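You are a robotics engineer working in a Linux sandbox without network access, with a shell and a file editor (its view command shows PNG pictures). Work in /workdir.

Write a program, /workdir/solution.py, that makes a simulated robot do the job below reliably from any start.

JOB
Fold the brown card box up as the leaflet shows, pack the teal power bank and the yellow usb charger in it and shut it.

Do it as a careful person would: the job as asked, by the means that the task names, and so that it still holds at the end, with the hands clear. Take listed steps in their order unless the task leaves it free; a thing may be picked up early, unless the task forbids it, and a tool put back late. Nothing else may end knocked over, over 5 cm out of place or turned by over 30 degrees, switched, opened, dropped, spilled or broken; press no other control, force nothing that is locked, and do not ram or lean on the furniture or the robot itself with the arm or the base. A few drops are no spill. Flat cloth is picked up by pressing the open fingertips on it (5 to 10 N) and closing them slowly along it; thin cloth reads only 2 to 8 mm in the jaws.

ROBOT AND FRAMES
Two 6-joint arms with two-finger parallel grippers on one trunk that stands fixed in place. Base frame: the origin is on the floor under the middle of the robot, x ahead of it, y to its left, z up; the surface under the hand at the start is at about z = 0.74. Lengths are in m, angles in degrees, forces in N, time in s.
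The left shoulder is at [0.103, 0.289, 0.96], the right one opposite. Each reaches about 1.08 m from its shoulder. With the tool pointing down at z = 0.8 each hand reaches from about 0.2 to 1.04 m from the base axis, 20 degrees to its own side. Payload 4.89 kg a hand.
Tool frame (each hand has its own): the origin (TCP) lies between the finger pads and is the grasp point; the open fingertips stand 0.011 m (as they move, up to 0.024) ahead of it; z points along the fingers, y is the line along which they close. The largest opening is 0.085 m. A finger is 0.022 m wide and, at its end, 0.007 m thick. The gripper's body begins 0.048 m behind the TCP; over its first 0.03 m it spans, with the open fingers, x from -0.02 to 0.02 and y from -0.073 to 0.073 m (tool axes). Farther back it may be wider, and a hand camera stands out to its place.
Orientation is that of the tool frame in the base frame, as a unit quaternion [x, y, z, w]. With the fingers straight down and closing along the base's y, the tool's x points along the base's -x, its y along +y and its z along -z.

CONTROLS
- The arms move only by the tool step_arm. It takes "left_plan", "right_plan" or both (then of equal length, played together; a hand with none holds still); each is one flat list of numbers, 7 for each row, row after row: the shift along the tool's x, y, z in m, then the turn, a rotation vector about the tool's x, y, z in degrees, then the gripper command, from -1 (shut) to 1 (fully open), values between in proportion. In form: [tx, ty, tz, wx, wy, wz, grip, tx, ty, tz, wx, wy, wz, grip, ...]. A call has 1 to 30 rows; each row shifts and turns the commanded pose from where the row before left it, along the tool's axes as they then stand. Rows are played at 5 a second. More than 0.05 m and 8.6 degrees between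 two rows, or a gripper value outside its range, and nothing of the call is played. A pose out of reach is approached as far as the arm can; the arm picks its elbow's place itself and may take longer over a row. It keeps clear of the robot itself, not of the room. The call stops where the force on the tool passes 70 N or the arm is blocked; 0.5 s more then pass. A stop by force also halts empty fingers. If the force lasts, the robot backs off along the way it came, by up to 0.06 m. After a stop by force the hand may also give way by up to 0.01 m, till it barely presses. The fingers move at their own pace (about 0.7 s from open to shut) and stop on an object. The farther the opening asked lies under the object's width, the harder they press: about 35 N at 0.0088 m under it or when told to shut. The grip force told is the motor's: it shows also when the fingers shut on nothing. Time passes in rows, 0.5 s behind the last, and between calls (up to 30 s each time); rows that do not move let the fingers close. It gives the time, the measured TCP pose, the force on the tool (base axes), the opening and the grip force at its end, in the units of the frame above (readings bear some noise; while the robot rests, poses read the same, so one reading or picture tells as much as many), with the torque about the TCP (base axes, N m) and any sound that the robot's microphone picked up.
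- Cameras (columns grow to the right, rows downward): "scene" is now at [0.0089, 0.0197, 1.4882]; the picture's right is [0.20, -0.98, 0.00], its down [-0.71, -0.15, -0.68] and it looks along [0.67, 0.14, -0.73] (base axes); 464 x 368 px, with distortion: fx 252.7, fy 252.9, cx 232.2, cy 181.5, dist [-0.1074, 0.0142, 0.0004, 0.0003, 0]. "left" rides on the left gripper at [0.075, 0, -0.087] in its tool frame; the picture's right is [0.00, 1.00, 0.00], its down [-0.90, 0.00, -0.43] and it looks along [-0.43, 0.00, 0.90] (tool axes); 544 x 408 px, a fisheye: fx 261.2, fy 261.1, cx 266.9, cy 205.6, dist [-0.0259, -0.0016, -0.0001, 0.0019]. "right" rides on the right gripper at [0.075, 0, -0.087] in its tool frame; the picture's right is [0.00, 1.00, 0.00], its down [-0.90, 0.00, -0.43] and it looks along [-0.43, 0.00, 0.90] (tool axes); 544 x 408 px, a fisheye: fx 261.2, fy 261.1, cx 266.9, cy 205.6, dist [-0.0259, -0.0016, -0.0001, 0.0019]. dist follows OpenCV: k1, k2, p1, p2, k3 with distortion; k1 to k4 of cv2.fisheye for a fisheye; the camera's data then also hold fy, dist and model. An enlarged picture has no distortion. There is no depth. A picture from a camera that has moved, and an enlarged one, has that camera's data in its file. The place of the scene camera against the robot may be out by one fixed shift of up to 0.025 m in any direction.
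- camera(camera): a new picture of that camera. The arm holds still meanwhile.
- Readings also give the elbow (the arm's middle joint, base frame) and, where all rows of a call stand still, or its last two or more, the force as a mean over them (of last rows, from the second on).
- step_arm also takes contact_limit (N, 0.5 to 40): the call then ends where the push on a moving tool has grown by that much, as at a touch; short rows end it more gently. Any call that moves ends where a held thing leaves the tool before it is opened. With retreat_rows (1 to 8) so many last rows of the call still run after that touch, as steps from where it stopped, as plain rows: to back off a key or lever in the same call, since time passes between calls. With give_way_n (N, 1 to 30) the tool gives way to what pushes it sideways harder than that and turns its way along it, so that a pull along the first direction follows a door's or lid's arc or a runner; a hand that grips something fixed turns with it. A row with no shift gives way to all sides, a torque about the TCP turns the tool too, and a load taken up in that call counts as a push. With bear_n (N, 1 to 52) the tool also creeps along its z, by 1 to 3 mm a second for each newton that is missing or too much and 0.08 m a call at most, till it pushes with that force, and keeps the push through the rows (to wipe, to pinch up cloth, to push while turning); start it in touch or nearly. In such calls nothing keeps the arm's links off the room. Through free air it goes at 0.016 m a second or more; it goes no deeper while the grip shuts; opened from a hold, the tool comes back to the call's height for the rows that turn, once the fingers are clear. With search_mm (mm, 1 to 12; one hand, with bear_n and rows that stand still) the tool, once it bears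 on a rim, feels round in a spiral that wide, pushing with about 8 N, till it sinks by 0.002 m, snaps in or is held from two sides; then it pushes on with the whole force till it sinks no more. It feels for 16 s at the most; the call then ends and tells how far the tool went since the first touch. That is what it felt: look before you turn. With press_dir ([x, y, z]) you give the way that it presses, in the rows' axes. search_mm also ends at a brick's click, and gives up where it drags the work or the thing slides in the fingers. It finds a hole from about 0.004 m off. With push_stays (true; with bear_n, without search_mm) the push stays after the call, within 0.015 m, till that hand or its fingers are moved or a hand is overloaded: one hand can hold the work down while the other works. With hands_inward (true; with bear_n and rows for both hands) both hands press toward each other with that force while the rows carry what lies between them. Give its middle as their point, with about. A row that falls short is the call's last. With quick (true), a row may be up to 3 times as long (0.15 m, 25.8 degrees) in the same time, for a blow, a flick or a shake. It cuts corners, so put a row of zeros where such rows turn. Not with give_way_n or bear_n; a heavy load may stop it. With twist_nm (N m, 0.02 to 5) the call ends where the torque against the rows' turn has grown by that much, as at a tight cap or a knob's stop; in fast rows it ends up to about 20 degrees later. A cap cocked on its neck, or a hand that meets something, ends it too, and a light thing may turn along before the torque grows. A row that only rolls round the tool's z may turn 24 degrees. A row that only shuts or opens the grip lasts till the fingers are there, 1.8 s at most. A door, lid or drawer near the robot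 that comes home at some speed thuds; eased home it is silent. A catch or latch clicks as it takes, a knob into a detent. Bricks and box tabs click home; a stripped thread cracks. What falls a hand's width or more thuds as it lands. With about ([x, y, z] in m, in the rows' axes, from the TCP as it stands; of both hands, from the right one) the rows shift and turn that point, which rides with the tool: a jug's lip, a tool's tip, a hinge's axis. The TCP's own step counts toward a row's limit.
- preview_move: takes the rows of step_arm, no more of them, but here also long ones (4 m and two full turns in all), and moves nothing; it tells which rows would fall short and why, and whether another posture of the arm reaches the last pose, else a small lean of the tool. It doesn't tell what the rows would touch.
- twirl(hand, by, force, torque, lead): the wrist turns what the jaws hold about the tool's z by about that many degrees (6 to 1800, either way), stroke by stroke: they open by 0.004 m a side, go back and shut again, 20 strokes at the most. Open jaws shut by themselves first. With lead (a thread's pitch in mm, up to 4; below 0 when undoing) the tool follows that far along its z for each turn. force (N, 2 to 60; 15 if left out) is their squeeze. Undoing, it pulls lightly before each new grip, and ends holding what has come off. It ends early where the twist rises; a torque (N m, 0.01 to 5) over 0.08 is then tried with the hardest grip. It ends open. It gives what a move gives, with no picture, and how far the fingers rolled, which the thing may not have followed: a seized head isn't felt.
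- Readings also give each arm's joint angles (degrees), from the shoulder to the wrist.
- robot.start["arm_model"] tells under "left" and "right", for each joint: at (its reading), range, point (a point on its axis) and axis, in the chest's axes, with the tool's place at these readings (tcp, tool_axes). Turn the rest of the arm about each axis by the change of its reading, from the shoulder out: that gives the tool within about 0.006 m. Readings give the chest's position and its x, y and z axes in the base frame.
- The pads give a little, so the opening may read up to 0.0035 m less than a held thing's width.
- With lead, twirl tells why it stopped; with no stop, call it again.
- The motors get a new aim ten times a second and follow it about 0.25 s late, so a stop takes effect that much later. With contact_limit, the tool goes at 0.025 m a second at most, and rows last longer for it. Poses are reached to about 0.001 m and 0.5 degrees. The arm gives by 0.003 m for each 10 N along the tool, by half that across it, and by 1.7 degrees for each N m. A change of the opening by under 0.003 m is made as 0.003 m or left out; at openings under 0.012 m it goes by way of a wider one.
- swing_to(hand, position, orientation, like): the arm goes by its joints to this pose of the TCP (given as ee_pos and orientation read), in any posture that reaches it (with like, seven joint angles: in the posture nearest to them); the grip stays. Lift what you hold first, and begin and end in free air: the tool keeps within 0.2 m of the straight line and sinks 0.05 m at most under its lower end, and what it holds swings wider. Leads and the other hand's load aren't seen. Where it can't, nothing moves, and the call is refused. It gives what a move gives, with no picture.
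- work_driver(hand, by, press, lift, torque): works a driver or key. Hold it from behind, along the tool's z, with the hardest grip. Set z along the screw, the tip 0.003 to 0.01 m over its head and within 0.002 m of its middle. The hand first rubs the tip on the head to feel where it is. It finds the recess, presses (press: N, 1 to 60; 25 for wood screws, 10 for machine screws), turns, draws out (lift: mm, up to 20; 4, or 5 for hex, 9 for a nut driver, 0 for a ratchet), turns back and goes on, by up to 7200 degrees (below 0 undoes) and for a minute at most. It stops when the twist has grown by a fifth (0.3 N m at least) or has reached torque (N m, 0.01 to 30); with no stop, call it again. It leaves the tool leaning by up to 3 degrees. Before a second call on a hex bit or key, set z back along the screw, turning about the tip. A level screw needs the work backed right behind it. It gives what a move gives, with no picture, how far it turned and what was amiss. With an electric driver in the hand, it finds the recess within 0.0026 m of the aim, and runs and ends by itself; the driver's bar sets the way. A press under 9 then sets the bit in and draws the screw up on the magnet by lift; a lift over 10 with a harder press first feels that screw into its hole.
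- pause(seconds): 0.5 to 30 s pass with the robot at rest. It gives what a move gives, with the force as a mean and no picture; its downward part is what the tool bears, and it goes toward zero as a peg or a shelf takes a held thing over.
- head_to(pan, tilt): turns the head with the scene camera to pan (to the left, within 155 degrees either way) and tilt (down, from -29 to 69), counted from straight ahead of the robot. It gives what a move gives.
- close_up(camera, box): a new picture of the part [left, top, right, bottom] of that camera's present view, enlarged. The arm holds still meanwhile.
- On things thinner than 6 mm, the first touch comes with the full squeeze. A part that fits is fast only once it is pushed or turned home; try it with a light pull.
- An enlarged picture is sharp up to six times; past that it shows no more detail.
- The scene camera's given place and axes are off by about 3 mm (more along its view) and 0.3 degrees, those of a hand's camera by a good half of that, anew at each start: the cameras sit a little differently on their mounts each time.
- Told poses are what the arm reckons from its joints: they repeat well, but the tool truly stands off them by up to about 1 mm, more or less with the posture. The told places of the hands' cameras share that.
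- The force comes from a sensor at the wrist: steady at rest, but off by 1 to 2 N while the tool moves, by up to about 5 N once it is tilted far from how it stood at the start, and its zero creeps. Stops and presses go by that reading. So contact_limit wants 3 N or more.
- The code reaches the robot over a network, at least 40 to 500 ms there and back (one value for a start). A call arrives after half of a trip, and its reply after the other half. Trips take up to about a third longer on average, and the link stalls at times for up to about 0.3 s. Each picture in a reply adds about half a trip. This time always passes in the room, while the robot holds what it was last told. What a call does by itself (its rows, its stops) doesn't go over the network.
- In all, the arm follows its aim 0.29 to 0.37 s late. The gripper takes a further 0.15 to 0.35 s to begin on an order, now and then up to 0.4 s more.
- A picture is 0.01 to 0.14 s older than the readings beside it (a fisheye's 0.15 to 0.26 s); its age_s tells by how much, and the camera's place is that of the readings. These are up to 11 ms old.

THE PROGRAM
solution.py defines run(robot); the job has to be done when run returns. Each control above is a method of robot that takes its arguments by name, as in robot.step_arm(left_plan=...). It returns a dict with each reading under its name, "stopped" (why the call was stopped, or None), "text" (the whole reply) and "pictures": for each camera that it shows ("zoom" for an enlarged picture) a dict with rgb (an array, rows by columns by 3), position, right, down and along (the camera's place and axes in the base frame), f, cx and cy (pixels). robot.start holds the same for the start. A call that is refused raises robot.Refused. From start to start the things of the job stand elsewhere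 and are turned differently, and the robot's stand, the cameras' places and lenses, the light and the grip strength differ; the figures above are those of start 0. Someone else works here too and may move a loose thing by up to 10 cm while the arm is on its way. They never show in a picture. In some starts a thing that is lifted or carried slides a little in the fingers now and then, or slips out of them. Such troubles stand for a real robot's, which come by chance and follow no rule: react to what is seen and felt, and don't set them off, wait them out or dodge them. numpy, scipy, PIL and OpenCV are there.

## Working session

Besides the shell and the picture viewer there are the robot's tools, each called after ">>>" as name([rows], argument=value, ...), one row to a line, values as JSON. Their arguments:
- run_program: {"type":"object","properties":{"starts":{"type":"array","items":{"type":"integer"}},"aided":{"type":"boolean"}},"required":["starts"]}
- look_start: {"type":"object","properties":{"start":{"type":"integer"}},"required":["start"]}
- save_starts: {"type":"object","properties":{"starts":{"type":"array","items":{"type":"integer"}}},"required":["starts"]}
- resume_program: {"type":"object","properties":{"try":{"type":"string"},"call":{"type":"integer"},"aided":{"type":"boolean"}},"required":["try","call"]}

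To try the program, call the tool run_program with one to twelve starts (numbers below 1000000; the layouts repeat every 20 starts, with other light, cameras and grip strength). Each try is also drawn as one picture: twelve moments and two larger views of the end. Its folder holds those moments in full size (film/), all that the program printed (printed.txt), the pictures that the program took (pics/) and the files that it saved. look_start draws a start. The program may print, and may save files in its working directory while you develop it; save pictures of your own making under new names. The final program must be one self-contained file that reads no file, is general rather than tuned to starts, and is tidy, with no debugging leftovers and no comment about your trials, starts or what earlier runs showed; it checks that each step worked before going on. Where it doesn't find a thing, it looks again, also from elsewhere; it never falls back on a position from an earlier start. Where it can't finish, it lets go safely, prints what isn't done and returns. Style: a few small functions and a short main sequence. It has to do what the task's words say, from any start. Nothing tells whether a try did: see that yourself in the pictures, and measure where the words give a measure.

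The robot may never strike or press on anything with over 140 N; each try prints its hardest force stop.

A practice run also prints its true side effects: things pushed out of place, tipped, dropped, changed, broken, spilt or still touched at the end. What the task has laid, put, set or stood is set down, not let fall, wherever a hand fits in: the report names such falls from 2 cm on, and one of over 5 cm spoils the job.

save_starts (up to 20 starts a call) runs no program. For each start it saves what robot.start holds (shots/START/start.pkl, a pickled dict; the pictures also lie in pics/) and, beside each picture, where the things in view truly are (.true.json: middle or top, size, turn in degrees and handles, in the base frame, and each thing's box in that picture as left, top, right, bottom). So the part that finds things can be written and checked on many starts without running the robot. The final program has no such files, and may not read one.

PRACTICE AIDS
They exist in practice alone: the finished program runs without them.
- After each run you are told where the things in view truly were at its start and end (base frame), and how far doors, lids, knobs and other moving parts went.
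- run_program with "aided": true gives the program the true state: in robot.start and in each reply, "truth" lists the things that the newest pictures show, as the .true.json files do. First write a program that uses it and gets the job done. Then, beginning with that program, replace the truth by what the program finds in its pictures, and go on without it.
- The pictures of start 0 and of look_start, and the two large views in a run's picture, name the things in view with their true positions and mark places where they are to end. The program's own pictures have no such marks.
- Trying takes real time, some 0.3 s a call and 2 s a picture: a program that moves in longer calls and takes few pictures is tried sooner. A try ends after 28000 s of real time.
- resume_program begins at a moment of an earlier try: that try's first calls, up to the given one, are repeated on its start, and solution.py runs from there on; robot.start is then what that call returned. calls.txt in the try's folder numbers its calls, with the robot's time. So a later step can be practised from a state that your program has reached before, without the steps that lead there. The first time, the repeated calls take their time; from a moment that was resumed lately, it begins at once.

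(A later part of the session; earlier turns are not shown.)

```bash
cd /workdir && cat src/c_job.py
```

```text
# Places for the box along the table's edge: how far behind the edge its middle line lies, and which
# point of that line faces the robot. Each keeps the working wrist clear of the shoulders.
FOR_SIDES, FOR_FRONT, FOR_EARS, FOR_WINGS = (117, 25), (42, -162), (104, 60), (104, 155)
FOR_FLAP, FOR_BACK, FOR_PACKING = (42, 266), (42, 232), (115, 50)
WORK_AREA = mirrored((450, -50), (450, 185), (230, 290), (60, 405))  # y, and depth behind the edge


class Job:
    """What is known of the table and the box, and the ways to look at them."""

    def __init__(self, robot):
        self.robot, self.arms = robot, Arms(robot)
        self.fix = np.zeros(4)   # shift and turn that put the scene camera where it truly is
        self.edge = np.zeros(2)  # x of the table's near edge at y = 0, and its slope
        self.scene, self.box, self.folds = None, None, {}
        self.loose, self.carrier = list(ITEMS), None

    def overview(self):
        return View(self.arms.picture("scene"), (self.edge[0] + 270 if self.box else 650, 0), 640, 2.5, self.fix)

    def close_view(self, centre, half=245):
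        """The scene camera's enlarged picture of a square of the table."""
        corners = centre + np.array([(x * 0.75, y, 0) for x in (-half, half) for y in (-half, half)])
        columns, rows = project(self.scene, corners - np.array(self.scene["position"]) * 1000 - self.fix[:3])
        height, width = self.scene["rgb"].shape[:2]
        box = np.clip([columns.min(), rows.min(), columns.max(), rows.max()], 0, [width, height] * 2)
        picture = self.robot.close_up(camera="scene", box=[int(n) for n in box])["pictures"]["zoom"]
        return View(picture, centre, half + 45, 0.7, self.fix)

    def match(self, view, starts, folds=None, steps=(12, 12, 4)):
        """The box's likeliest pose in a picture, and how well it agrees."""
        values, solids = view.card_map(self.edge[0]), card_solids(folds or self.folds)
        found = view.fit(values, solids, starts, steps)
        return Box(*found), view.agreement(values, placed(solids, *found))

    def views(self):
        """The table as the head sees it and then, if both are free, as the hands see it."""
        yield self.overview()
        for y in (130, -130, 400, -400) if len(self.arms.shut_hands()) == 2 else ():
            hand, point = HANDS[int(y < 0)], np.array([self.edge[0] + 200, y, TABLE])
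            self.arms.rest(*HANDS)
            picture = self.arms.picture_from(hand, point, 380, clear=200)
            self.arms.rest(hand)
            yield View(picture, point, 380, 1.5)

    def search(self, name, colour_map, least):
        """Look from one place after another for a patch of a colour; give that view and the patch."""
        for view in self.views():
            patch = view.blob(colour_map(view), least)
            if patch is not None:
                return view, patch
        raise Setback(f"the {name} is nowhere to be seen")

    def search_box(self):
        """Find the box anywhere on the table."""
        view, patch = self.search("box", lambda view: view.card_map(0), 15000)
        starts = [np.r_[patch[:2] - 40 * heading(patch[2] + turn)[:2], patch[2] + turn - 90]
                  for turn in range(0, 360, 45)]
        self.box = self.match(view, starts)[0]

    def locate(self):
        """Bring the box's pose up to date; tell how far it was from where it was taken to be."""
        before = self.box
        for look in range(4):
            if look >= 2:
                self.arms.rest(*self.arms.shut_hands())
                self.search_box()
            expected = self.box
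            self.box, agreement = self.match(self.close_view(expected.at(0, 50)), [expected.pose])
            if agreement > 0.85 and self.box.offset(expected) < 30:
                return self.box.offset(before)
        raise Setback("the box does not look as it should")

    def measure(self, view, *names):
        """Measure the angles of these creases in a picture."""
        values, folds, angles = view.card_map(self.edge[0]), dict(self.folds), np.arange(-6.0, 125, 2)
        for _ in range(2):
            box, agreement = self.match(view, [self.box.pose], folds, (3, 3, 1))
            for name in names:
                scores = np.array([view.score(values, placed(card_solids({**folds, name: angle}), *box.pose))
                                   for angle in angles])
                likely = angles[scores > scores.max() - 12]
                folds[name] = likely[np.argmin(abs(likely - folds[name]))]
        require(agreement > 0.85, "the box does not look as it should")
        self.folds = folds
        return [folds[name] for name in names]

    def inspect(self, hand, v, *names):
        """Measure creases from above, where whatever leans outward shows against the table."""
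        point = self.box.at(0, v)
        self.arms.rest(*[other for other in self.arms.shut_hands() if other != hand])
        return self.measure(View(self.arms.picture_from(hand, point, 300), self.box.at(0, 50), 290, 0.7), *names)

    def station(self, place, near):
        """The box's pose at one of its places, with that side toward the robot."""
        yaw = (180 if near > 0 else 0) - np.degrees(self.edge[1])
        return Box(*(np.array([self.edge[0] + place[0], 0]) - place[1] * heading(yaw + 90)[:2]), yaw)


def survey(job):
    """Find the table's edge and the blank."""
    arms = job.arms
    job.robot.head_to(pan=0, tilt=52)
    arms.rest(*HANDS)
    job.scene, job.box, job.fix[:] = arms.picture("scene"), None, 0
    marks = []
    for hand in HANDS:
        y = 330 * OUTWARD[hand]
        x = View(job.scene, (400, y), 330, 2.5).fit_edge(400)
        picture = arms.picture_from(hand, np.array([x + 45, y, TABLE]), 260)
        marks.append(View(picture, (x, y), 300, 0.7).fit_edge(x))
    job.edge = np.array([np.mean(marks), (marks[0] - marks[1]) / 660])
    arms.rest(*HANDS)
    job.search_box()
    calibrate(job)


def calibrate(job):
    """Correct the scene camera's place so that it sees the flat blank where a hand's camera does."""
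    arms = job.arms
    arms.rest(*HANDS)
    job.locate()
    middle, seen = job.box.at(0, 50), []
    hand = HANDS[int(middle[1] < 0)]
    for bearing in (-20, 160):
        view = View(arms.picture_from(hand, middle, 360, bearing), middle, 290, 0.7)
        seen.append(view.fit_blank(view.card_map(job.edge[0]), job.box.pose)[:3])
    arms.rest(hand)
    require(Box(*seen[0]).offset(Box(*seen[1])) < 14 and job.locate() < 7, "the blank has been moved")
    true = np.mean(seen, axis=0)
    view = job.close_view(middle)
    *told, rise = view.fit_blank(view.card_map(job.edge[0]), job.box.pose)
    turn = wrap(true[2] - told[2])
    eye = np.r_[true[:2], 0] + spin(UP * turn) @ (view.eye - np.r_[told[:2], -rise])
    job.fix, job.box = job.fix + np.r_[eye - view.eye, turn], Box(*true)


# ---------------------------------------------------------------- the two items

def spot_item(job, item):
    """Roughly where an item lies."""
    view, patch = job.search(item.name, lambda view: view.item_map(item), 500)
    return view.fit(view.item_map(item), item_solids(item.size), [patch], (6, 6, 15))


def view_item(job, hand, item, z=TABLE):
    """An item's x, y and yaw as the hand's camera sees it near the fingers, or None."""
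    view = View(job.arms.picture(hand), job.arms.aim[hand], 170, 0.7)
    values = view.item_map(item)
    patch = view.blob(values, 400)
    if patch is None:
        return None
    start = view.eye[:2] + (patch[:2] - view.eye[:2]) * (view.eye[2] - z - item.size[2]) / (view.eye[2] - TABLE)
    return view.fit(values, item_solids(item.size), [[*start, patch[2] + turn] for turn in (0, 90)], (5, 5, 10), z)


def along(hand, direction, prefer=20):
    """Of the two camera bearings along a line, the one nearer to `prefer`."""
    return min((bearing_of(hand, direction * s) for s in (1, -1)), key=lambda bearing: abs(bearing - prefer))


def pick(job, item, found, clear):
    """Take an item by its long sides and lift it a little; tell which hand has it."""
    arms, hand, width = job.arms, HANDS[int(found[1] < 0)], item.size[1]
    for look in range(5):
        bearing = along(hand, heading(found[2]), arms.aim[hand][5] if look else 20)
        hover = pose(hand, np.array([*found[:2], TABLE + 62]), UPRIGHT, bearing, width + 24)
        arms.travel({hand: hover}, 62 if look else clear)
        aimed, found = found, view_item(job, hand, item)
        require(found is not None, f"the {item.name} is no longer there")
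        if np.linalg.norm(found[:2] - aimed[:2]) < 8 and abs(sin(found[2] - aimed[2])) < 0.15:
            break
    grasp = pose(hand, np.array([*found[:2], TABLE + 4]), UPRIGHT, along(hand, heading(found[2]), bearing), hover[6])
    arms.go(hand, changed(grasp, height=55))
    arms.go(hand, grasp, step=5, limit=12)
    require(arms.aim[hand][2] < TABLE + 16, f"the fingers came down on the {item.name}")
    arms.go(hand, arms.here(hand, opening=width + 6))
    if arms.set_jaws(hand, width - 10) < width - 5:  # it lies on its side
        arms.set_jaws(hand, item.size[2] - 10)
    job.carrier = hand
    arms.go(hand, arms.here(hand, height=20), step=6, carrying=True)
    require(holds(arms, hand), f"the {item.name} is not in the fingers")
    return hand


def holds(arms, hand):
    return arms.width(hand) > arms.aim[hand][6] + 4


def set_down(job, hand, floor):
    """Lower the held item till it bears, and let go. It is kept if it meets something on the way."""
    arms = job.arms
    require(holds(arms, hand), "it slipped out of the fingers")
    if not arms.go(hand, arms.here(hand, height=floor + 12), step=5, limit=7, carrying=True):
        arms.go(hand, arms.here(hand, height=floor + 3), step=2, limit=6, carrying=True)
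    if arms.aim[hand][2] > TABLE + floor + 24:
        return False
    arms.set_jaws(hand, arms.width(hand) + 8)
    job.carrier = None
    arms.go(hand, arms.here(hand, height=75), step=15)
    return True


def between(box, target, turn, share, edge):
    """A pose on the box's way to the target; a big turn swings wide of the robot's trunk."""
    middle = box.at(0, 50) + (target.at(0, 50) - box.at(0, 50)) * share
    middle[0] += np.clip(abs(turn) / 180 * (300 - edge), 0, 30) * sin(180 * share)
    yaw = box.yaw + turn * share
    return Box(*(middle - 50 * heading(yaw + 90))[:2], yaw)


def set_aside(job, item, patch, view, room):
    """Move an item to the nearest bare spot that is well out of the box's way."""
    arms = job.arms
    bare = (view.table_map() > 0.5) | (view.distance_from(view.item_map(item) > 0) < 25) | ~view.lit
    free = (room > item.size[0] / 2 + 35) & (view.distance_from(~bare) > item.size[0] / 2 + 15)
    spots = view.points[free & (view.points[..., 0] < job.edge[0] + 330)][:, :2]
    require(len(spots), f"there is no room to set the {item.name} aside")
    arms.rest(*HANDS)
    hand = pick(job, item, patch, 110)
    aside = arms.here(hand)
    aside[:2] = spots[np.argmin(np.linalg.norm(spots - aside[:2], axis=1))]
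    arms.go(hand, aside, step=20, carrying=True)
    require(set_down(job, hand, 0), f"the {item.name} does not reach the table")
    arms.rest(hand)


def make_room(job):
    """Set aside any item that lies where the box will be moved."""
    target = job.station(FOR_SIDES, job.box.near)
    way = [between(job.box, target, wrap(target.yaw - job.box.yaw), share, job.edge[0])
           for share in np.linspace(0, 1, 0 if job.folds else 13)]
    shapes = [slab([(job.edge[0] + depth, y) for y, depth in WORK_AREA], 0) + TABLE * UP]
    shapes += [solid for box in way for solid in placed(card_solids({}), *box.pose)]
    for _ in range(5):
        view = job.overview()
        room = view.distance_from(view.cover(shapes) > 0)
        patches = [(item, view.blob(view.item_map(item), 500)) for item in job.loose]
        blocking = [(item, patch) for item, patch in patches if patch is not None and
                    np.any(room[view.cover(placed(item_solids(item.size), *patch)) > 0] <= 12)]
        if not blocking:
            return
        set_aside(job, *blocking[0], view, room)
    raise Setback("the items stay in the box's way")


def pack(job, item):
    """Bring an item low around the box's far side and lay it on the box's floor, clear of the walls."""
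    arms = job.arms
    settle(job)
    hand = pick(job, item, spot_item(job, item), 190)
    grip = arms.aim[hand]

    def over(box, u, z):
        bearing = along(hand, box.U if item.across else box.V, (grip[5] + 20) / 2)
        return pose(hand, box.at(u, 0, z), UPRIGHT, bearing, grip[6])
    behind = over(job.box, -195, 20)
    if np.linalg.norm(grip[:2] - job.box.centre[:2]) > 215:
        arms.go(hand, np.r_[behind[0], grip[1], behind[2:]], behind, step=25, carrying=True)
    arms.go(hand, arms.here(hand, height=74), over(job.box, item.slot, 74), step=20, carrying=True)
    job.locate()
    arms.go(hand, over(job.box, item.slot, 74), carrying=True)
    if not set_down(job, hand, 3):
        arms.go(hand, arms.here(hand, height=80), changed(behind, height=80), step=20, carrying=True)
        set_down(job, hand, 0)
        raise Setback(f"the {item.name} caught on something in the box")
    found = view_item(job, hand, item, TABLE + 3)
    arms.rest(hand, height=190)
    require(found is not None, f"the {item.name} is not in the box")
    corners = placed(item_solids(item.size), *found)[0] - job.box.centre
    require(abs(corners @ job.box.U).max() < 87 and abs(corners @ job.box.V).max() < 48,
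            f"the {item.name} lies in the lid's way")
    job.loose.remove(item)


# ---------------------------------------------------------------- moving and holding the box

def come_to(job, goals_for, height=110):
    """Hover at poses on the box, look again from there, and follow it if it has been moved."""
    for _ in range(4):
        job.arms.travel(goals_for(job.box), height)
        if job.locate() < 8:
            return job.box
    raise Setback("the box does not stay put")


def drag(job, target, turn):
    """Slide the flat blank under two pressed fingertips. They creep on it, so they aim past the target."""
    arms = job.arms

    def tips(box, z, turned=0):
        return {hand: pose(hand, box.at(0, v, z), UPRIGHT, 45 + OUTWARD[hand] * (0.67 * turn - turned))
                for hand, v in ends.items()}
    ends = {target.front_hand: -105, target.lid_hand: 205}
    box = come_to(job, lambda box: tips(box, 30), 30 if arms.aim[HANDS[0]][2] < TABLE + 40 else 110)
    turn = wrap(target.yaw - box.yaw)
    arms.move({hand: [changed(tip, UP * 12)] for hand, tip in tips(box, -2).items()}, step=10)
    arms.move({hand: [tip] for hand, tip in tips(box, -2).items()}, step=4)
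    way = [tips(between(box, target, turn, share, 300), -2, turn * share) for share in np.linspace(0, 1.35, 8)[1:]]
    arms.move({hand: [step[hand] for step in way] for hand in HANDS}, step=8)
    arms.move({hand: [arms.here(hand, height=30)] for hand in HANDS})
< truncated lines 303-472 >
...lean, bearing_of(hand, out))

    def at(angle):
        behind = out * sin(angle) - inward * cos(angle)
        clear = 1.5 + abs(axes.T @ behind)[:2] @ (12, 12.5)
        return pose(hand, root + 33 * (out * cos(angle) + inward * sin(angle)) + clear * behind, lean, out)
    arms.travel({hand: changed(at(-25), up * 50)})
    require(not arms.go(hand, at(-25), step=5, limit=15), "the finger came down on an ear")
    arms.go(hand, *[at(angle) for angle in np.linspace(-15, top, 24)], step=10)
    arms.wait(dwell)
    arms.go(hand, *[at(angle) for angle in np.linspace(top, 72, 8)], step=10)
    arms.go(hand, arms.here(hand, up * 50))
    job.folds[name, side] = 0.64 * (top - 14)


def fold_front_ears(job):
    """Leaflet step 3."""
    bring(job, FOR_SIDES, job.box.near)
    hold(job, lid_hand, 0, 45, 28)
    ears = [("front ear", side) for side in (job.box.near, -job.box.near)]
    for ear in ears:
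        if job.folds.get(ear, 0) < 70:
            fold_ear(job, *ear, 148, 8)
    require(min(job.inspect(job.box.front_hand, -40, *ears)) >= 70, "a front ear still stands out")


def jaws(job, outer, inner, opening=None):
    """The front hand with its two pads at these points, given as (inward from the front crease, up)."""
    box, span, middle = job.box, np.subtract(inner, outer), np.add(inner, outer) / 2
    lean = -box.V * np.degrees(np.arctan2(span[1], span[0]))
    return pose(box.front_hand, box.at(0, middle[0] - 64.1, middle[1]), lean, box.U,
                np.hypot(*span) if opening is None else opening)


def hold_far_side(job):
    """The lid hand keeps the far side wall upright, and with it the box in place."""
    hand, far = job.box.lid_hand, -job.box.near
    if job.arms.width(hand) < 1:
        take_side(job, hand, far, 20, 25, lambda box: bearing_of(hand, box.V))
        job.folds["side", far] = 88
        slide_held(job, hand, FOR_FRONT)


def raise_front(job):
    """Leaflet step 4."""
    arms, near, hand = job.arms, job.box.near, job.box.front_hand
    if job.folds["side", near] < 80:
        take_side(job, hand, near, 0, 0, lambda box: bearing_of(hand, -box.V))
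        let_go(arms, hand)
        job.folds["side", near] = 80
    arms.rest(hand)
    hold_far_side(job)
    box = job.box
    sweep(job, hand, box.at(70, -64.1, 1.5), -box.V, 95.5, 1,
          [(0, 35, 14), (30, 35, 20), (80, 15, 30), (92, 15, 30)], 5, 35)
    arms.rest(hand)
    job.folds["front"] = 48
    angle, = job.measure(job.close_view(box.at(0, 50)), "front")
    require(angle > 30, f"the front wall stands at {angle:.0f} degrees")


def slide_held(job, hand, place):
    """Slide the held box to one of its places, and keep it down on the table there."""
    target = job.station(place, job.box.near)
    for _ in range(4):
        slide(job, hand, target)
        require(job.arms.width(hand) > 1.5, "the wall slipped out of the fingers")
        job.locate()
        if is_at(job.box, target):
            job.arms.go(hand, job.arms.here(hand, -3.5 * UP), step=2)
            return
    raise Setback("the box does not follow the hand")


def crease_top(job):
    """Push the front wall upright and bend the inner wall over it with a shut hand."""
    arms, box = job.arms, job.box
    hand = box.front_hand

    def at(v, z):
        return pose(hand, box.at(0, v - 64.1, z), -box.V * 15, box.U)

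    def arc(angle):
        return at(39 * sin(angle) - 6 * cos(angle), 43 + 39 * cos(angle) + 6 * sin(angle))
    arms.travel({hand: at(-85, 55)})
    arms.go(hand, at(-45, 72), *map(arc, np.linspace(-5, 96, 14)), step=6)
    arms.wait(8)
    arms.go(hand, *map(arc, (85, 70, 50)), at(-30, 80), at(-60, 80), step=10)


def pinch_home(job):
    """Pinch the inner wall against the front wall, rocking the jaws to lift its tabs over the floor."""
    arms, hand = job.arms, job.box.front_hand

    def pinch(lean, gap, opening):
        require(gap > 6, "the front wall is not between the fingers")
        return jaws(job, (-2, 12), (gap * cos(lean) - 2, 12 + gap * sin(lean)), opening)
    for _ in range(4):
        gap = min(arms.width(hand), 24)
        arms.go(hand, *[pinch(-10, gap + 4, gap + 4)] * 2, *[pinch(-10, gap, 0)] * 4, turn=4)
        for lean in (-5, -1):
            arms.go(hand, *[pinch(lean, arms.width(hand) - 1, 0)] * 2, turn=2)
        if arms.width(hand) < 11:
            return
    raise Setback("the inner wall does not come down")


def press_tabs(job):
    """Drag the pinched inner wall down into its slots, then press the wall's top level."""
    arms, box, hand = job.arms, job.box, job.box.front_hand
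    pinched = arms.aim[hand]
    arms.go(hand, *[changed(pinched, -20 * UP)] * 4, step=2.5)
    arms.go(hand, changed(pinched, -2 * UP), step=4)
    arms.set_jaws(hand, 25)
    arms.go(hand, arms.here(hand, height=62))
    above = pose(hand, box.at(0, -60.6, 62), UPRIGHT, -box.V)
    arms.go(hand, above, changed(above, height=53))
    arms.go(hand, changed(above, height=35), step=2.5)
    arms.go(hand, arms.here(hand, height=70))


def roll_front(job):
    """Leaflet step 5: roll the inner wall down between open jaws, and click its tabs home."""
    arms, hand, clicks = job.arms, job.box.front_hand, job.arms.clicks
    hold_far_side(job)
    if "top" not in job.folds:
        crease_top(job)
    job.folds.update({"front": 52, "top": 50, "inner": 55})
    arms.travel({hand: jaws(job, (-75, 30), (-42, 63))}, 80)
    for outer, inner in (((-25, 30), (8, 63)), ((-3, 28), (36, 62)), ((-3, 16), (40, 48)), ((-3, 14), (41, 38)),
                         ((-3, 12), (38, 29)), ((-2, 12), (32, 22)), ((-2, 12), (26, 15))):
        arms.go(hand, *[jaws(job, outer, inner)] * 2, step=4, turn=4)
    pinch_home(job)
    press_tabs(job)
    require(arms.clicks > clicks, "the tabs did not click home")
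    job.folds.update({"front": 90, "top": 85, "inner": 95})
    job.folds.update({(name, side): 90 for name in ("side", "front ear") for side in (1, -1)})
    let_go(arms, job.box.lid_hand)


def fold_back_ears(job):
    """Leaflet step 6."""
    arms, hand = job.arms, job.box.front_hand
    take_front(job, hand, lambda box: along(hand, box.U))
    slide_held(job, hand, FOR_EARS)
    ears = [("back ear", side) for side in (job.box.near, -job.box.near)]
    for ear in ears:
        if job.folds.get(ear, 0) < 80:
            fold_ear(job, *ear, 163, 10)
    let_go(arms, hand)
    arms.set_jaws(hand, 0)
    require(min(job.inspect(job.box.lid_hand, 50, *ears)) >= 80, "a back ear still stands out")


def fold_wing(job, side):
    """Leaflet step 7, one of the lid's wings."""
    bring(job, FOR_WINGS, side)
    hold(job, front_hand, 0, 150, 28)
    box, lean = job.box, edge_lean(job)
    sweep(job, box.lid_hand, box.at(92, 184, 1.5), box.U, 36, -1,
          [(0, lean, 20), (50, lean, 14), (100, 12, 9), (120, 8, 7), (156, 3, 7)], 12, 75)
    job.folds["wing", side] = 92
    angle, = job.inspect(box.lid_hand, 170, ("wing", side))
    require(angle > 85, f"the lid's wing stands at {angle:.0f} degrees")


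def fold_flap(job):
    """Leaflet step 7, the lid's flap. It is left springy: pressing on the front wall, it holds the lid shut."""
    bring(job, FOR_FLAP, job.box.near)
    hold(job, front_hand, -10, 160, 28)
    box = job.box
    sweep(job, box.lid_hand, box.at(67, 227.1, 1.5), box.V, 36.5, 1,
          [(0, 35, 14), (50, 35, 12), (100, 12, 9), (121, 9, 7)], 5, 55)
    job.arms.rest(*HANDS)
    job.folds["flap"] = 68
    angle, = job.measure(job.close_view(box.at(0, 50)), "flap")
    require(angle > 55, f"the lid's flap stands at {angle:.0f} degrees")


def raise_back(job):
    """Leaflet step 8."""
    arms, holder = job.arms, job.box.front_hand
    take_front(job, holder, lambda box: along(holder, box.U), 12)
    slide_held(job, holder, FOR_BACK)
    box = job.box
    sweep(job, box.lid_hand, box.at(70, 64.1, 1.5), box.V, 164.5, 1,
          [(0, 35, 14), (30, 35, 22), (80, 20, 25), (95, 20, 25)], 8, 36)
    job.folds["back"] = 46
    arms.rest(box.lid_hand, height=190)
    slide(job, holder, job.station(FOR_PACKING, box.near))
    let_go(arms, holder)
    arms.rest(holder)
    angle, = job.measure(job.close_view(job.box.at(0, 50)), "back")
    require(angle > 30, f"the back wall stands at {angle:.0f} degrees")


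# ---------------------------------------------------------------- shutting

def swing_lid(job):
    """One hand holds the front wall down; the other pushes the back wall up and the lid half over."""
    arms, bent = job.arms, job.folds["lid"]
    holder, hand = job.box.front_hand, job.box.lid_hand
    box = come_to(job, lambda box: {holder: pose(holder, box.at(0, -56.5, 62), -box.V * 45, box.U)})
    arms.go(holder, pose(holder, box.at(0, -56.5, 43), -box.V * 45, box.U), step=4)
    require(arms.force(holder)[2] > 5, "the holding hand does not bear on the front wall")

    def at(back, lid, lean):
        reach = np.interp(lid, (25, 58), (80, 42)) if bent < 25 else np.interp(lid, (bent, 58), (22, 42))
        v, z = (45 * heading(back) + reach * heading(back + lid) + 6.5 * heading(back + lid - 90))[:2]
        return pose(hand, box.at(0, 64.1 + v, z - 2), box.V * lean, box.U)
    arms.travel({hand: pose(hand, box.at(0, 254, 90), box.V * 40, box.U)}, 200)
    arms.go(hand, at(30, bent, 45), *[at(back, bent, 55 - back / 4.5) for back in np.linspace(36, 90, 9)], step=12)
    arms.go(hand, *[at(90, lid, 35 + lid / 6) for lid in np.linspace(bent, 58, 12)], step=8)


def tuck_flap(job):
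    """Open jaws straddle the lid and its flap and fold the flap in; the other hand backs the box."""
    arms, box = job.arms, job.box
    hand, backer = box.front_hand, box.lid_hand

    def on(angle, reach, out):
        return np.array([out * cos(angle) - reach * sin(angle), reach * cos(angle) + out * sin(angle)])

    def on_lid(lid, reach=92, out=0.5):
        return np.array([128.2, 46.5]) + on(lid, reach, out)

    def push(lid, lean, opening):
        return jaws(job, on_lid(lid) - opening * heading(lean)[:2], on_lid(lid))

    def straddle(lid, flap, gap=0):
        return jaws(job, on_lid(lid, 118, 0) + on(lid + flap, 18, 1 + gap), on_lid(lid))
    arms.go(hand, arms.here(hand, UP * 15), arms.here(hand, UP * 25 - box.V * 70),
            arms.here(hand, -box.V * 70, height=150), push(35, 20, 74), push(48, 20, 74), step=20)
    arms.go(hand, push(62, 20, 74), step=6)
    behind = [pose(backer, box.at(0, v, z), box.V * 15, box.U) for v, z in ((90, 45), (80, 34), (72.5, 34))]
    arms.go(backer, arms.here(backer, box.V * 60 + UP * 15), *behind[:2], step=15)
    arms.go(backer, behind[2], step=3)
    arms.go(hand, push(67, -8, 74), step=4, turn=4)
    for point in (straddle(66, 75, 10), straddle(66, 87), straddle(67, 100), straddle(69, 107),
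                  straddle(73, 108), straddle(77, 105), straddle(80, 100)):
        arms.go(hand, point, point, step=4, turn=4)
        require(arms.width(hand) < point[6] + 10, "the flap does not fold in")
    opening = arms.aim[hand][6] + 4
    arms.go(hand, push(80, 0, opening), step=4, turn=4)
    arms.go(backer, arms.here(backer, box.V * 60 + UP * 10), step=15)
    arms.go(hand, push(84, -10, opening), step=4, turn=4)
    arms.go(hand, push(87.7, -12, opening), step=2, limit=20)
    arms.wait(6)
    arms.go(hand, push(80, -12, opening), step=3)
    arms.go(hand, arms.here(hand, UP * 25, opening=70))


def press_lid(job):
    hand = job.box.front_hand
    box = come_to(job, lambda box: {hand: pose(hand, box.at(0, -35, 85), UPRIGHT, box.U)}, 130)
    job.arms.go(hand, pose(hand, box.at(0, -35, 50), UPRIGHT, box.U), step=3, limit=15)
    job.arms.wait(6)


def flap_is_in(job):
    """Look whether the lid is open, has sprung back half way, or is held down by its flap."""
    job.arms.rest(*HANDS, height=210)
    job.arms.wait(3)
    view = job.close_view(job.box.at(0, 50))
    states = [{**job.folds, "back": back, "lid": lid, "flap": flap}
              for back, lid, flap in ((46, 0, 68), (51, 50, 65), (88, 90, 88))]
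    job.folds = max(states, key=lambda folds: job.match(view, [job.box.pose], folds)[1])
    job.locate()
    return job.folds["back"] > 80


def lid_angle(job):
    require(flap_is_in(job), "the lid has sprung open")
    return job.measure(job.close_view(job.box.at(0, 50)), "lid")[0]


def shut(job):
    """Leaflet step 9."""
    if not flap_is_in(job):
        settle(job)
        swing_lid(job)
        tuck_flap(job)
    if lid_angle(job) < 88:
        press_lid(job)
        require(lid_angle(job) >= 88, "the lid stands ajar")


# ---------------------------------------------------------------- the job

def withdraw(job):
    """Set down or let go of whatever is held, and take both hands clear."""
    arms, carrier, job.carrier = job.arms, job.carrier, None
    for hand in HANDS:
        with suppress(Setback, job.robot.Refused):
            if hand == carrier and holds(arms, hand):
                arms.go(hand, arms.here(hand, height=3), step=5, limit=7)
            if arms.width(hand) > max(1, arms.aim[hand][6]):
                arms.set_jaws(hand, min(85, arms.width(hand) + 20))
            arms.go(hand, arms.here(hand, -25 * arms.tool[hand][1][:, 2]), step=10)
    for hand in HANDS:
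        with suppress(Setback, job.robot.Refused):
            arms.rest(hand, height=200)


def attempt(job, step, *details):
    """Try a step up to three times; tell whether it worked."""
    for _ in range(3):
        try:
            step(job, *details)
            return True
        except (Setback, job.robot.Refused) as problem:
            print(f"Setback in {step.__name__}: {problem}.")
            withdraw(job)
    return False


def plan(side):
    """The leaflet's steps, with the packing before the last. `side` is the side that faces the robot."""
    return [("lay the blank at the table's edge", fetch_blank),
            ("raise one side wall", fold_side, side),
            ("raise the other side wall", fold_side, -side),
            ("fold the front ears in", fold_front_ears),
            ("raise the front wall", raise_front),
            ("roll the inner wall into its slots", roll_front),
            ("fold the back ears in", fold_back_ears),
            ("raise one wing of the lid", fold_wing, -side),
            ("raise the other wing", fold_wing, side),
            ("raise the lid's flap", fold_flap),
            ("raise the back wall", raise_back),
            *[(f"pack the {item.name}", pack, item) for item in ITEMS],
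            ("shut the lid", shut)]


def run(robot):
    job = Job(robot)
    if not attempt(job, survey):
        print("Nothing is done: the blank or the table's edge was not found.")
        return
    steps = plan(job.box.near)
    for done, (_, step, *details) in enumerate(steps):
        has_room = step in (roll_front, pack, shut) or attempt(job, make_room)
        if not (has_room and attempt(job, step, *details)):
            print("Not done: " + "; ".join(name for name, *_ in steps[done:]) + ".")
            return
    print("The box is folded, packed and shut.")
```

```bash
cd /workdir && sed -n 300,475p src/c_job.py
```

```text
    way = [tips(between(box, target, turn, share, 300), -2, turn * share) for share in np.linspace(0, 1.35, 8)[1:]]
    arms.move({hand: [step[hand] for step in way] for hand in HANDS}, step=8)
    arms.move({hand: [arms.here(hand, height=30)] for hand in HANDS})


def take_side(job, hand, side, v, lean, bearing_for):
    """Pinch a standing side wall, which also sets it upright."""
    arms = job.arms

    def at(box, u, z, opening):
        return pose(hand, box.at(side * box.near * u, v, z), box.V * lean, bearing_for(box), opening)
    box = come_to(job, lambda box: {hand: at(box, 103, 62, 40)})
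    arms.go(hand, at(box, 103, 58, 40))
    require(not arms.go(hand, at(box, 103, 17, 40), step=5, limit=15), "the fingers came down on the side wall")
    arms.go(hand, at(box, 100, 17, 20), *[at(box, 96.5, 17, 0)] * 4)
    require(1.5 < arms.width(hand) < 7, "the side wall is not in the fingers")


def take_front(job, hand, bearing_for, lean=0):
    """Pinch the finished front wall."""
    arms = job.arms

    def at(box, z):
        return pose(hand, box.at(0, -60.6, z), -box.U * lean, bearing_for(box), 35)
    box = come_to(job, lambda box: {hand: at(box, 62)})
    arms.go(hand, at(box, 58))
    require(not arms.go(hand, at(box, 20), step=5, limit=15), "the fingers came down on the front wall")
    require(7 < arms.set_jaws(hand, 0) < 13, "the front wall is not in the fingers")


def slide(job, hand, target, turn=None):
    """Slide the box to the target by the wall that this hand holds."""
    box, grip, way = job.box, job.arms.aim[hand], []
    turn = wrap(target.yaw - box.yaw) if turn is None else turn + wrap(target.yaw - box.yaw - turn)
    for share in np.linspace(0, 1, int(abs(turn) / 6) + 3)[1:]:
        turned = spin(UP * turn * share)
        way.append(np.r_[between(box, target, turn, share, job.edge[0]).centre + turned @ (grip[:3] - box.centre),
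                         turned[:2, :2] @ grip[3:5], grip[5] - OUTWARD[hand] * turn * share, grip[6]])
    job.arms.go(hand, *way, step=15, carrying=True)
    job.box = target


def let_go(arms, hand):
    arms.set_jaws(hand, 38)
    arms.go(hand, arms.here(hand, height=110))


def carry(job, target, turn):
    """Take the box by a standing wall, slide it to the target and let go."""
    hand, box = job.box.front_hand, job.box
    by_front = job.folds.get("front") == 90
    line = (lambda box: box.U) if by_front else (lambda box: box.V)
    turns = (turn, turn - 360 * np.sign(turn)) if abs(turn) > 150 else (turn,)
    bearing, turn = min(((bearing_of(hand, line(box) * s), t) for s in (1, -1) for t in turns),
                        key=lambda c: max(abs(c[0] - 40), abs(c[0] - OUTWARD[hand] * c[1] - 45)))
    job.arms.rest(box.lid_hand)
    if by_front:
        take_front(job, hand, lambda box: along(hand, line(box), bearing), 12 if abs(turn) < 45 else 0)
    else:
        side = box.near if ("side", box.near) in job.folds else -box.near
        take_side(job, hand, side, 0, 0, lambda box: along(hand, line(box), bearing))
    slide(job, hand, target, turn)
    let_go(job.arms, hand)
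    job.arms.rest(hand)


def is_at(box, target):
    return max(abs((box.at(0, v) - target.at(0, v))[0]) for v in (-30, 180)) < 4.5 and box.offset(target) < 14


def bring(job, place, near):
    """Bring the box to one of its places at the table's edge."""
    target = job.station(place, near)
    for _ in range(9):
        job.locate()
        if is_at(job.box, target):
            return
        (carry if job.folds else drag)(job, target, wrap(target.yaw - job.box.yaw))
    raise Setback("the box does not come to the table's edge")


def settle(job):
    """Bring the open box back to its place for packing, if it has been moved far."""
    job.arms.rest(*HANDS, height=190)
    job.locate()
    if job.box.offset(job.station(FOR_PACKING, job.box.near)) > 20:
        bring(job, FOR_PACKING, job.box.near)


def hold(job, hand_of, u, v, lean=30):
    """Press the card down with one hand that leans out of the other's way."""
    def at(box, z):
        away = box.V * (1 if hand_of(box) == box.lid_hand else -1)
        return pose(hand_of(box), box.at(u, v, z), away * lean, away, edge=1)
    before = job.box
    box = come_to(job, lambda box: {hand_of(box): at(box, 60)})
    require(box.offset(before) < 8, "the box has been moved")
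    hand = hand_of(box)
    job.arms.go(hand, at(box, 14), step=15)
    job.arms.go(hand, at(box, -4.5), step=4)
    require(job.arms.force(hand)[2] > 8, "the holding hand does not bear on the card")


def front_hand(box):
    return box.front_hand


def lid_hand(box):
    return box.lid_hand


# ---------------------------------------------------------------- folding

def sweep(job, hand, crease, out, length, camera, profile, dwell, ease):
    """Lift an overhanging panel by its free edge and bend it about its crease.

    The profile's rows give the panel's angle, the hand's lean and how far the fingertips reach
    past the edge. `camera` is 1 to have the camera outside, -1 to have it over the box."""
    arms, (angles, leans, reaches) = job.arms, np.transpose(profile)

    def at(angle):
        lean, reach = np.interp(angle, angles, leans), np.interp(angle, angles, reaches)
        panel, behind = out * cos(angle) + UP * sin(angle), out * sin(angle) - UP * cos(angle)
        finger = out * sin(lean) + UP * cos(lean)
        tip = crease + length * panel + 1.5 * behind - reach * (finger if angle < 90 - lean else panel)
        return pose(hand, tip, out * lean, out * camera, edge=-camera)
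    beside = changed(at(0), out * 7)
    above = changed(beside, (out * sin(leans[0]) + UP * cos(leans[0])) * (reaches[0] + 14))
    arms.travel({hand: changed(above, UP * 35)})
    arms.go(hand, above, step=12)
    if arms.go(hand, beside, step=5, limit=12):
        arms.go(hand, above, step=10)
        raise Setback("the finger met something on its way under the card")
    arms.go(hand, *[at(angle) for angle in np.linspace(0, angles[-1], 28)], step=10)
    arms.wait(dwell)
    arms.go(hand, *[at(angle) for angle in np.linspace(angles[-1], ease, 8)], step=14)
    arms.go(hand, arms.here(hand, out * 20 + UP * 10))


def edge_lean(job):
    """How far a hand at the table's edge can lean toward the robot's trunk."""
    return np.interp(job.edge[0], (275, 335), (16, 25))


def fetch_blank(job):
    """Leaflet step 1: lay the blank along the table's edge, and sharpen the camera's aim there."""
    bring(job, FOR_SIDES, job.box.near)
    calibrate(job)


def fold_side(job, side):
    """Leaflet step 2."""
    bring(job, FOR_SIDES, side)
    hold(job, lid_hand, 0, 25, 35)
    box, lean = job.box, edge_lean(job)
    sweep(job, box.front_hand, box.at(96.5, -15, 1.5), box.U, 44.5, -1,
          [(0, lean, 22), (65, lean, 14), (100, 12, 11), (134, 10, 10)], 12, 62)
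    job.folds["side", side] = 78
    angle, = job.inspect(box.front_hand, 0, ("side", side))
    if angle < 45:
        del job.folds["side", side]
    require(angle > 68, f"the side wall stands at {angle:.0f} degrees")


def fold_ear(job, name, side, top, dwell):
    """Swing an ear of a standing side wall inward with a shut hand."""
    arms, box = job.arms, job.box
    hand, end = (box.front_hand, -1) if name == "front ear" else (box.lid_hand, 1)
    wall, across, out = job.folds["side", side], box.U * side * box.near, box.V * end
    up, inward = across * cos(wall) + UP * sin(wall), UP * cos(wall) - across * sin(wall)
    root = box.centre + across * 96.5 + out * 60.7 + UP * 1.5 + up * 13
    lean = across * (90 - wall)
    axes = attitude(hand, lean, bearing_of(hand, out))

    def at(angle):
        behind = out * sin(angle) - inward * cos(angle)
```

```bash
cd /workdir && cat src/a_base.py; ls runs | tail -15
```

```text
"""Fold the card box as its leaflet shows, pack the power bank and the charger, and shut it.

Flat panels are lifted from below where they overhang the table's near edge, and are bent past
their final angle because the card springs back. Lengths are in mm and angles in degrees.
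"""
import re
from collections import namedtuple
from contextlib import suppress

import cv2
import numpy as np
from scipy.optimize import minimize
from scipy.spatial.transform import Rotation

TABLE = 740.0
UP = np.array([0.0, 0.0, 1.0])
HANDS = ("left", "right")
OUTWARD = {"left": 1, "right": -1}
UPRIGHT = np.zeros(3)


class Setback(Exception):
    """A step did not go as it should."""


def require(condition, problem):
    if not condition:
        raise Setback(problem)


def sin(angle):
    return np.sin(np.radians(angle))


def cos(angle):
    return np.cos(np.radians(angle))


def wrap(angle):
    return (angle + 180) % 360 - 180


def heading(angle):
    return np.array([cos(angle), sin(angle), 0.0])


def spin(vector):
    return Rotation.from_rotvec(vector, degrees=True).as_matrix()


# ---------------------------------------------------------------- shapes

def mirrored(*half):
    return [*half, *[(-x, y) for x, y in reversed(half)]]


def blank_panels():
    """name: (parent, point on the crease, direction away from it, outline); y points to the lid."""
    panels = {
        "base": (None, (0, 0), (0, 0), mirrored((96.5, -64.1), (96.5, 64.1))),
        "front": ("base", (0, -64.1), (0, -1), mirrored((98, -64.1), (98, -109.1))),
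        "top": ("front", (0, -109.1), (0, -1), mirrored((93, -109.1), (93, -116))),
        "inner": ("top", (0, -116), (0, -1), mirrored((92, -116), (91, -158), (71, -159.5))),
        "back": ("base", (0, 64.1), (0, 1), mirrored((96.2, 64.1), (96.2, 109.1))),
        "lid": ("back", (0, 109.1), (0, 1), mirrored((92.3, 109.1), (92.3, 227.1))),
        "flap": ("lid", (0, 227.1), (0, 1), mirrored((87, 227.1), (75.7, 263.6))),
    }
    side = [(96.5, -61), (141, -61), (141, 61), (96.5, 61)]
    front_ear = [(99.3, -60.7), (139.2, -60.7), (139.2, -97), (129, -118), (99.3, -118)]
    back_ear = [(99.3, 60.7), (139.2, 60.7), (139.2, 92), (129, 113.3), (99.3, 113.3)]
    wing = [(92, 116), (100, 118.6), (109, 125), (117.5, 135.4), (128, 156), (128, 206), (92, 220.6)]
    for s in (1, -1):
        for name, parent, point, out, outline in (
                ("side", "base", (96.5 * s, 0), (s, 0), side),
                ("front ear", ("side", s), (0, -60.7), (0, -1), front_ear),
                ("back ear", ("side", s), (0, 60.7), (0, 1), back_ear),
                ("wing", "lid", (92 * s, 0), (s, 0), wing)):
            panels[name, s] = (parent, point, out, [(x * s, y) for x, y in outline])
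    return panels


PANELS = blank_panels()
Item = namedtuple("Item", "name colour size slot across")
ITEMS = (Item("charger", (0.36, -0.95, 0.30), (43, 33, 22), 54, False),
         Item("power bank", (-0.50, 0.12, 0.16), (98, 44, 22), -25, True))


def slab(outline, height):
    return np.array([(x, y, z) for x, y in outline for z in (0, height)], float)


def card_solids(folds):
    """The corners of each panel in the box's own frame, with the creases bent by `folds`."""
    frames, solids = {None: (np.eye(3), np.zeros(3))}, []
    for name, (parent, point, out, outline) in PANELS.items():
        turn, shift = frames[parent]
        bend, pivot = spin(np.cross([*out, 0], UP) * folds.get(name, 0)), np.array([*point, 1.5])
        frames[name] = turn, shift = turn @ bend, shift + turn @ (pivot - bend @ pivot)
        solids.append(slab(outline, 3) @ turn.T + shift)
    return solids


def item_solids(size):
    x, y = size[0] / 2 - 0.7, size[1] / 2 - 1.2
    return [slab(mirrored((x - 3, -y), (x, 3 - y), (x, y - 3), (x - 3, y)), size[2] - 1)]


def placed(solids, x, y, yaw, z=TABLE):
    turn = spin(UP * yaw).T
    return [corners @ turn + (x, y, z) for corners in solids]


class Box:
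    """Where the box lies. U points across it toward the robot, V along it toward the lid."""

    def __init__(self, x, y, yaw):
        self.pose = np.array([x, y, wrap(yaw)])
        self.centre, self.yaw = np.array([x, y, TABLE]), wrap(yaw)
        self.near = 1 if cos(yaw) < 0 else -1
        self.U, self.V = heading(yaw) * self.near, heading(yaw + 90)
        self.front_hand, self.lid_hand = HANDS if self.V[1] < 0 else HANDS[::-1]

    def at(self, u, v, z=0):
        return self.centre + u * self.U + v * self.V + z * UP

    def offset(self, other):
        """How far the other pose is off, at the worse of the box's two ends."""
        return max(np.linalg.norm(self.at(0, v) - other.at(0, v)) for v in (-100, 200))


# ---------------------------------------------------------------- arms
# A hand pose is [fingertip x, y, z, lean x, lean y, camera bearing, opening]. The lean is the
# tilt of the wrist away from upright; bearing 0 is toward the robot, 90 to the arm's own side.

def attitude(hand, lean, bearing):
    x = np.array([-cos(bearing), OUTWARD[hand] * sin(bearing), 0])
    return spin([-lean[1], lean[0], 0]) @ np.column_stack([x, np.cross(x, UP), -UP])


def bearing_of(hand, direction):
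    return (np.degrees(np.arctan2(OUTWARD[hand] * direction[1], -direction[0])) + 135) % 360 - 135


def tip_length(opening):
    """How far the fingertips stand ahead of the TCP."""
    return np.sqrt(57.5 ** 2 - (opening / 2 - 5.7) ** 2) - 33.6


def pose(hand, point, lean, camera, opening=0, edge=0):
    """The fingertips at `point`: their middle, or with edge = 1 or -1 their edge toward or away
    from the camera. `camera` is the camera's bearing or direction."""
    bearing = camera if np.isscalar(camera) else bearing_of(hand, camera)
    return np.r_[point - attitude(hand, lean, bearing)[:, 0] * 11 * edge, lean[:2], bearing, opening]


def changed(base, shift=0, height=None, opening=None):
    new = base.copy()
    new[:3] += shift
    if height is not None:
        new[2] = TABLE + height
    if opening is not None:
        new[6] = opening
    return new


class Arms:
    """Turns hand poses into rows of step_arm and keeps the latest readings."""

    def __init__(self, robot):
        self.robot, self.aim, self.tool, self.clicks = robot, {}, {}, 0
        self.wait(0.5)
        for hand in HANDS:
            self.adopt(hand, self.width(hand))

    def wait(self, seconds):
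        self.reading = self.robot.pause(seconds=seconds)
        self.clicks += self.reading["text"].count("click")

    def width(self, hand):
        return self.reading[hand + "_grip_width"] * 1000

    def shut_hands(self):
        return [hand for hand in HANDS if self.width(hand) < 1]

    def force(self, hand):
        return np.array(self.reading[hand + "_wrist_force"])

    def adopt(self, hand, opening):
        """Go on from the measured pose."""
        place = np.array(self.reading[hand + "_ee_pos"]) * 1000
        axes = Rotation.from_quat(self.reading[hand + "_orientation"]).as_matrix()
        level = np.hypot(*axes[:2, 2]) + 1e-9
        lean = -axes[:2, 2] / level * np.degrees(np.arctan2(level, -axes[2, 2]))
        bearing = bearing_of(hand, spin([lean[1], -lean[0], 0]) @ axes[:, 0])
        self.tool[hand] = place, axes
        self.aim[hand] = np.r_[place + axes[:, 2] * tip_length(opening), lean, bearing, opening]

    def path(self, hand, poses, step, turn):
        path = [self.aim[hand]]
        for goal in poses:
            gap = goal - path[-1]
            rows = np.linalg.norm(gap[:3]) / step, (np.hypot(*gap[3:5]) + abs(gap[5])) / turn, abs(gap[6]) / 25
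            path += list(np.linspace(path[-1], goal, int(np.ceil(max(1, *rows))) + 1)[1:])
        return path[1:]

    def rows(self, hand, path):
        rows = []
        for aim in path:
            (place, axes), new_axes = self.tool[hand], attitude(hand, aim[3:5], aim[5])
            new_place = aim[:3] - new_axes[:, 2] * tip_length(aim[6])
            rows += [*(axes.T @ (new_place - place) / 1000),
                     *Rotation.from_matrix(axes.T @ new_axes).as_rotvec(degrees=True),
                     np.clip(aim[6] / 42.5 - 1, -1, 1)]
            self.tool[hand], self.aim[hand] = (new_place, new_axes), aim
        return [round(float(value), 6) for value in rows]

    def move(self, plans, step=35, turn=8, limit=None, carrying=False):
        """Play the hands' poses together. With a force `limit`, tell whether a touch ended it."""
        paths = {hand: self.path(hand, poses, step, turn) for hand, poses in plans.items()}
        length = max(map(len, paths.values()))
        paths = {hand: path + path[-1:] * (length - len(path)) for hand, path in paths.items()}
        for first in range(0, length, 30):
            order = {hand + "_plan": self.rows(hand, path[first:first + 30]) for hand, path in paths.items()}
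            self.reading = self.robot.step_arm(**order, **({"contact_limit": limit} if limit else {}))
            self.clicks += self.reading["text"].count("click")
            stop, short = self.reading["stopped"], "out of reach" in self.reading["text"]
            if not stop and not short:
                continue
            for hand in paths:
                self.adopt(hand, self.aim[hand][6])
            require(not short, "the arm does not reach there")
            if "held thing left" not in stop:
                require(limit, f"the arm was stopped ({stop})")
                return True
            require(not carrying, "it slipped out of the fingers")
            done = min(first + int(re.search(r"row (\d+)", self.reading["text"]).group(1)), length - 1)
            return self.move({hand: path[done:] for hand, path in paths.items()}, step, turn, limit)
        return False

    def go(self, hand, *poses, **options):
        return self.move({hand: poses}, **options)

    def here(self, hand, shift=0, height=None, opening=None):
        return changed(self.aim[hand], shift, height, opening)

    def travel(self, goals, height=110):
        """Up to a clear height, across, and down to the goals."""
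        self.move({hand: [self.here(hand, height=max(height, self.aim[hand][2] - TABLE)),
                          changed(goal, height=max(height, goal[2] - TABLE)), goal]
                   for hand, goal in goals.items()})

    def set_jaws(self, hand, opening):
        self.go(hand, *[self.here(hand, opening=opening)] * 4)
        return self.width(hand)

    def rest(self, *hands, height=180):
        """Take the hands aside, and make sure that they are where they are reckoned to be."""
        goals = {hand: pose(hand, np.array([450, 410 * OUTWARD[hand], TABLE + 180]), UPRIGHT, 0) for hand in hands}
        goals = {hand: goal for hand, goal in goals.items() if abs(goal - self.aim[hand]).max() > 1}
        if goals:
            self.travel(goals, height)
        for hand in goals:
            if np.linalg.norm(np.array(self.reading[hand + "_ee_pos"]) * 1000 - self.tool[hand][0]) > 3:
                self.adopt(hand, 0)

    def picture_from(self, hand, point, height, bearing=0, clear=110):
        """A picture with the hand's camera this far above a point of the table."""
        toward_fingers = -attitude(hand, UPRIGHT, bearing)[:, 0]
        lean = toward_fingers * 8
        tip = point + UP * height + attitude(hand, lean, bearing) @ (-75, 0, 87 + tip_length(0))
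        self.travel({hand: pose(hand, tip, lean, bearing)}, clear)
        return self.picture(hand)

    def picture(self, camera):
        if camera in HANDS:
            self.wait(0.5)
        return self.robot.camera(camera=camera)["pictures"][camera]

041_start38
042_start28
043_start37
044_start1000
044_start1002
044_start1003
044_start1004
044_start1006
044_start1007
044_start1009
044_start1011
044_start1012
044_start1013
044_start1014
044_start1018
```

```bash
cd /workdir && ls runs/044_start1009 runs/044_start1009/film; for s in 1002 1004 1009 1012; do echo "== $s"; cat runs/044_start$s/printed.txt; done; wc -l runs/044_start1009/calls.txt; head -5 runs/044_start1009/calls.txt; ls runs | grep 044 | head -2; ls runs/*.png 2>/dev/null | tail -3
```

```text
runs/044_start1009:
calls.txt
film
film.png
pics
printed.txt
solution.py

runs/044_start1009/film:
00_0s.png
01_39s.png
02_83s.png
03_134s.png
04_217s.png
05_326s.png
06_510s.png
07_606s.png
08_726s.png
09_848s.png
10_973s.png
11_1137s.png
== 1002
Setback in pack: it slipped out of the fingers.
The box is folded, packed and shut.
== 1004
Setback in make_room: the charger is not in the fingers.
The box is folded, packed and shut.
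== 1009
Setback in pack: it slipped out of the fingers.
Setback in pack: it slipped out of the fingers.
The box is folded, packed and shut.
== 1012
Setback in pack: the charger is not in the fingers.
Setback in pack: it slipped out of the fingers.
The box is folded, packed and shut.
452 runs/044_start1009/calls.txt
1 1.2 s pause
2 2.5 s head_to
3 5.9 s step_arm
4 6.2 s camera
5 8.5 s step_arm
044_start1000
044_start1002
```

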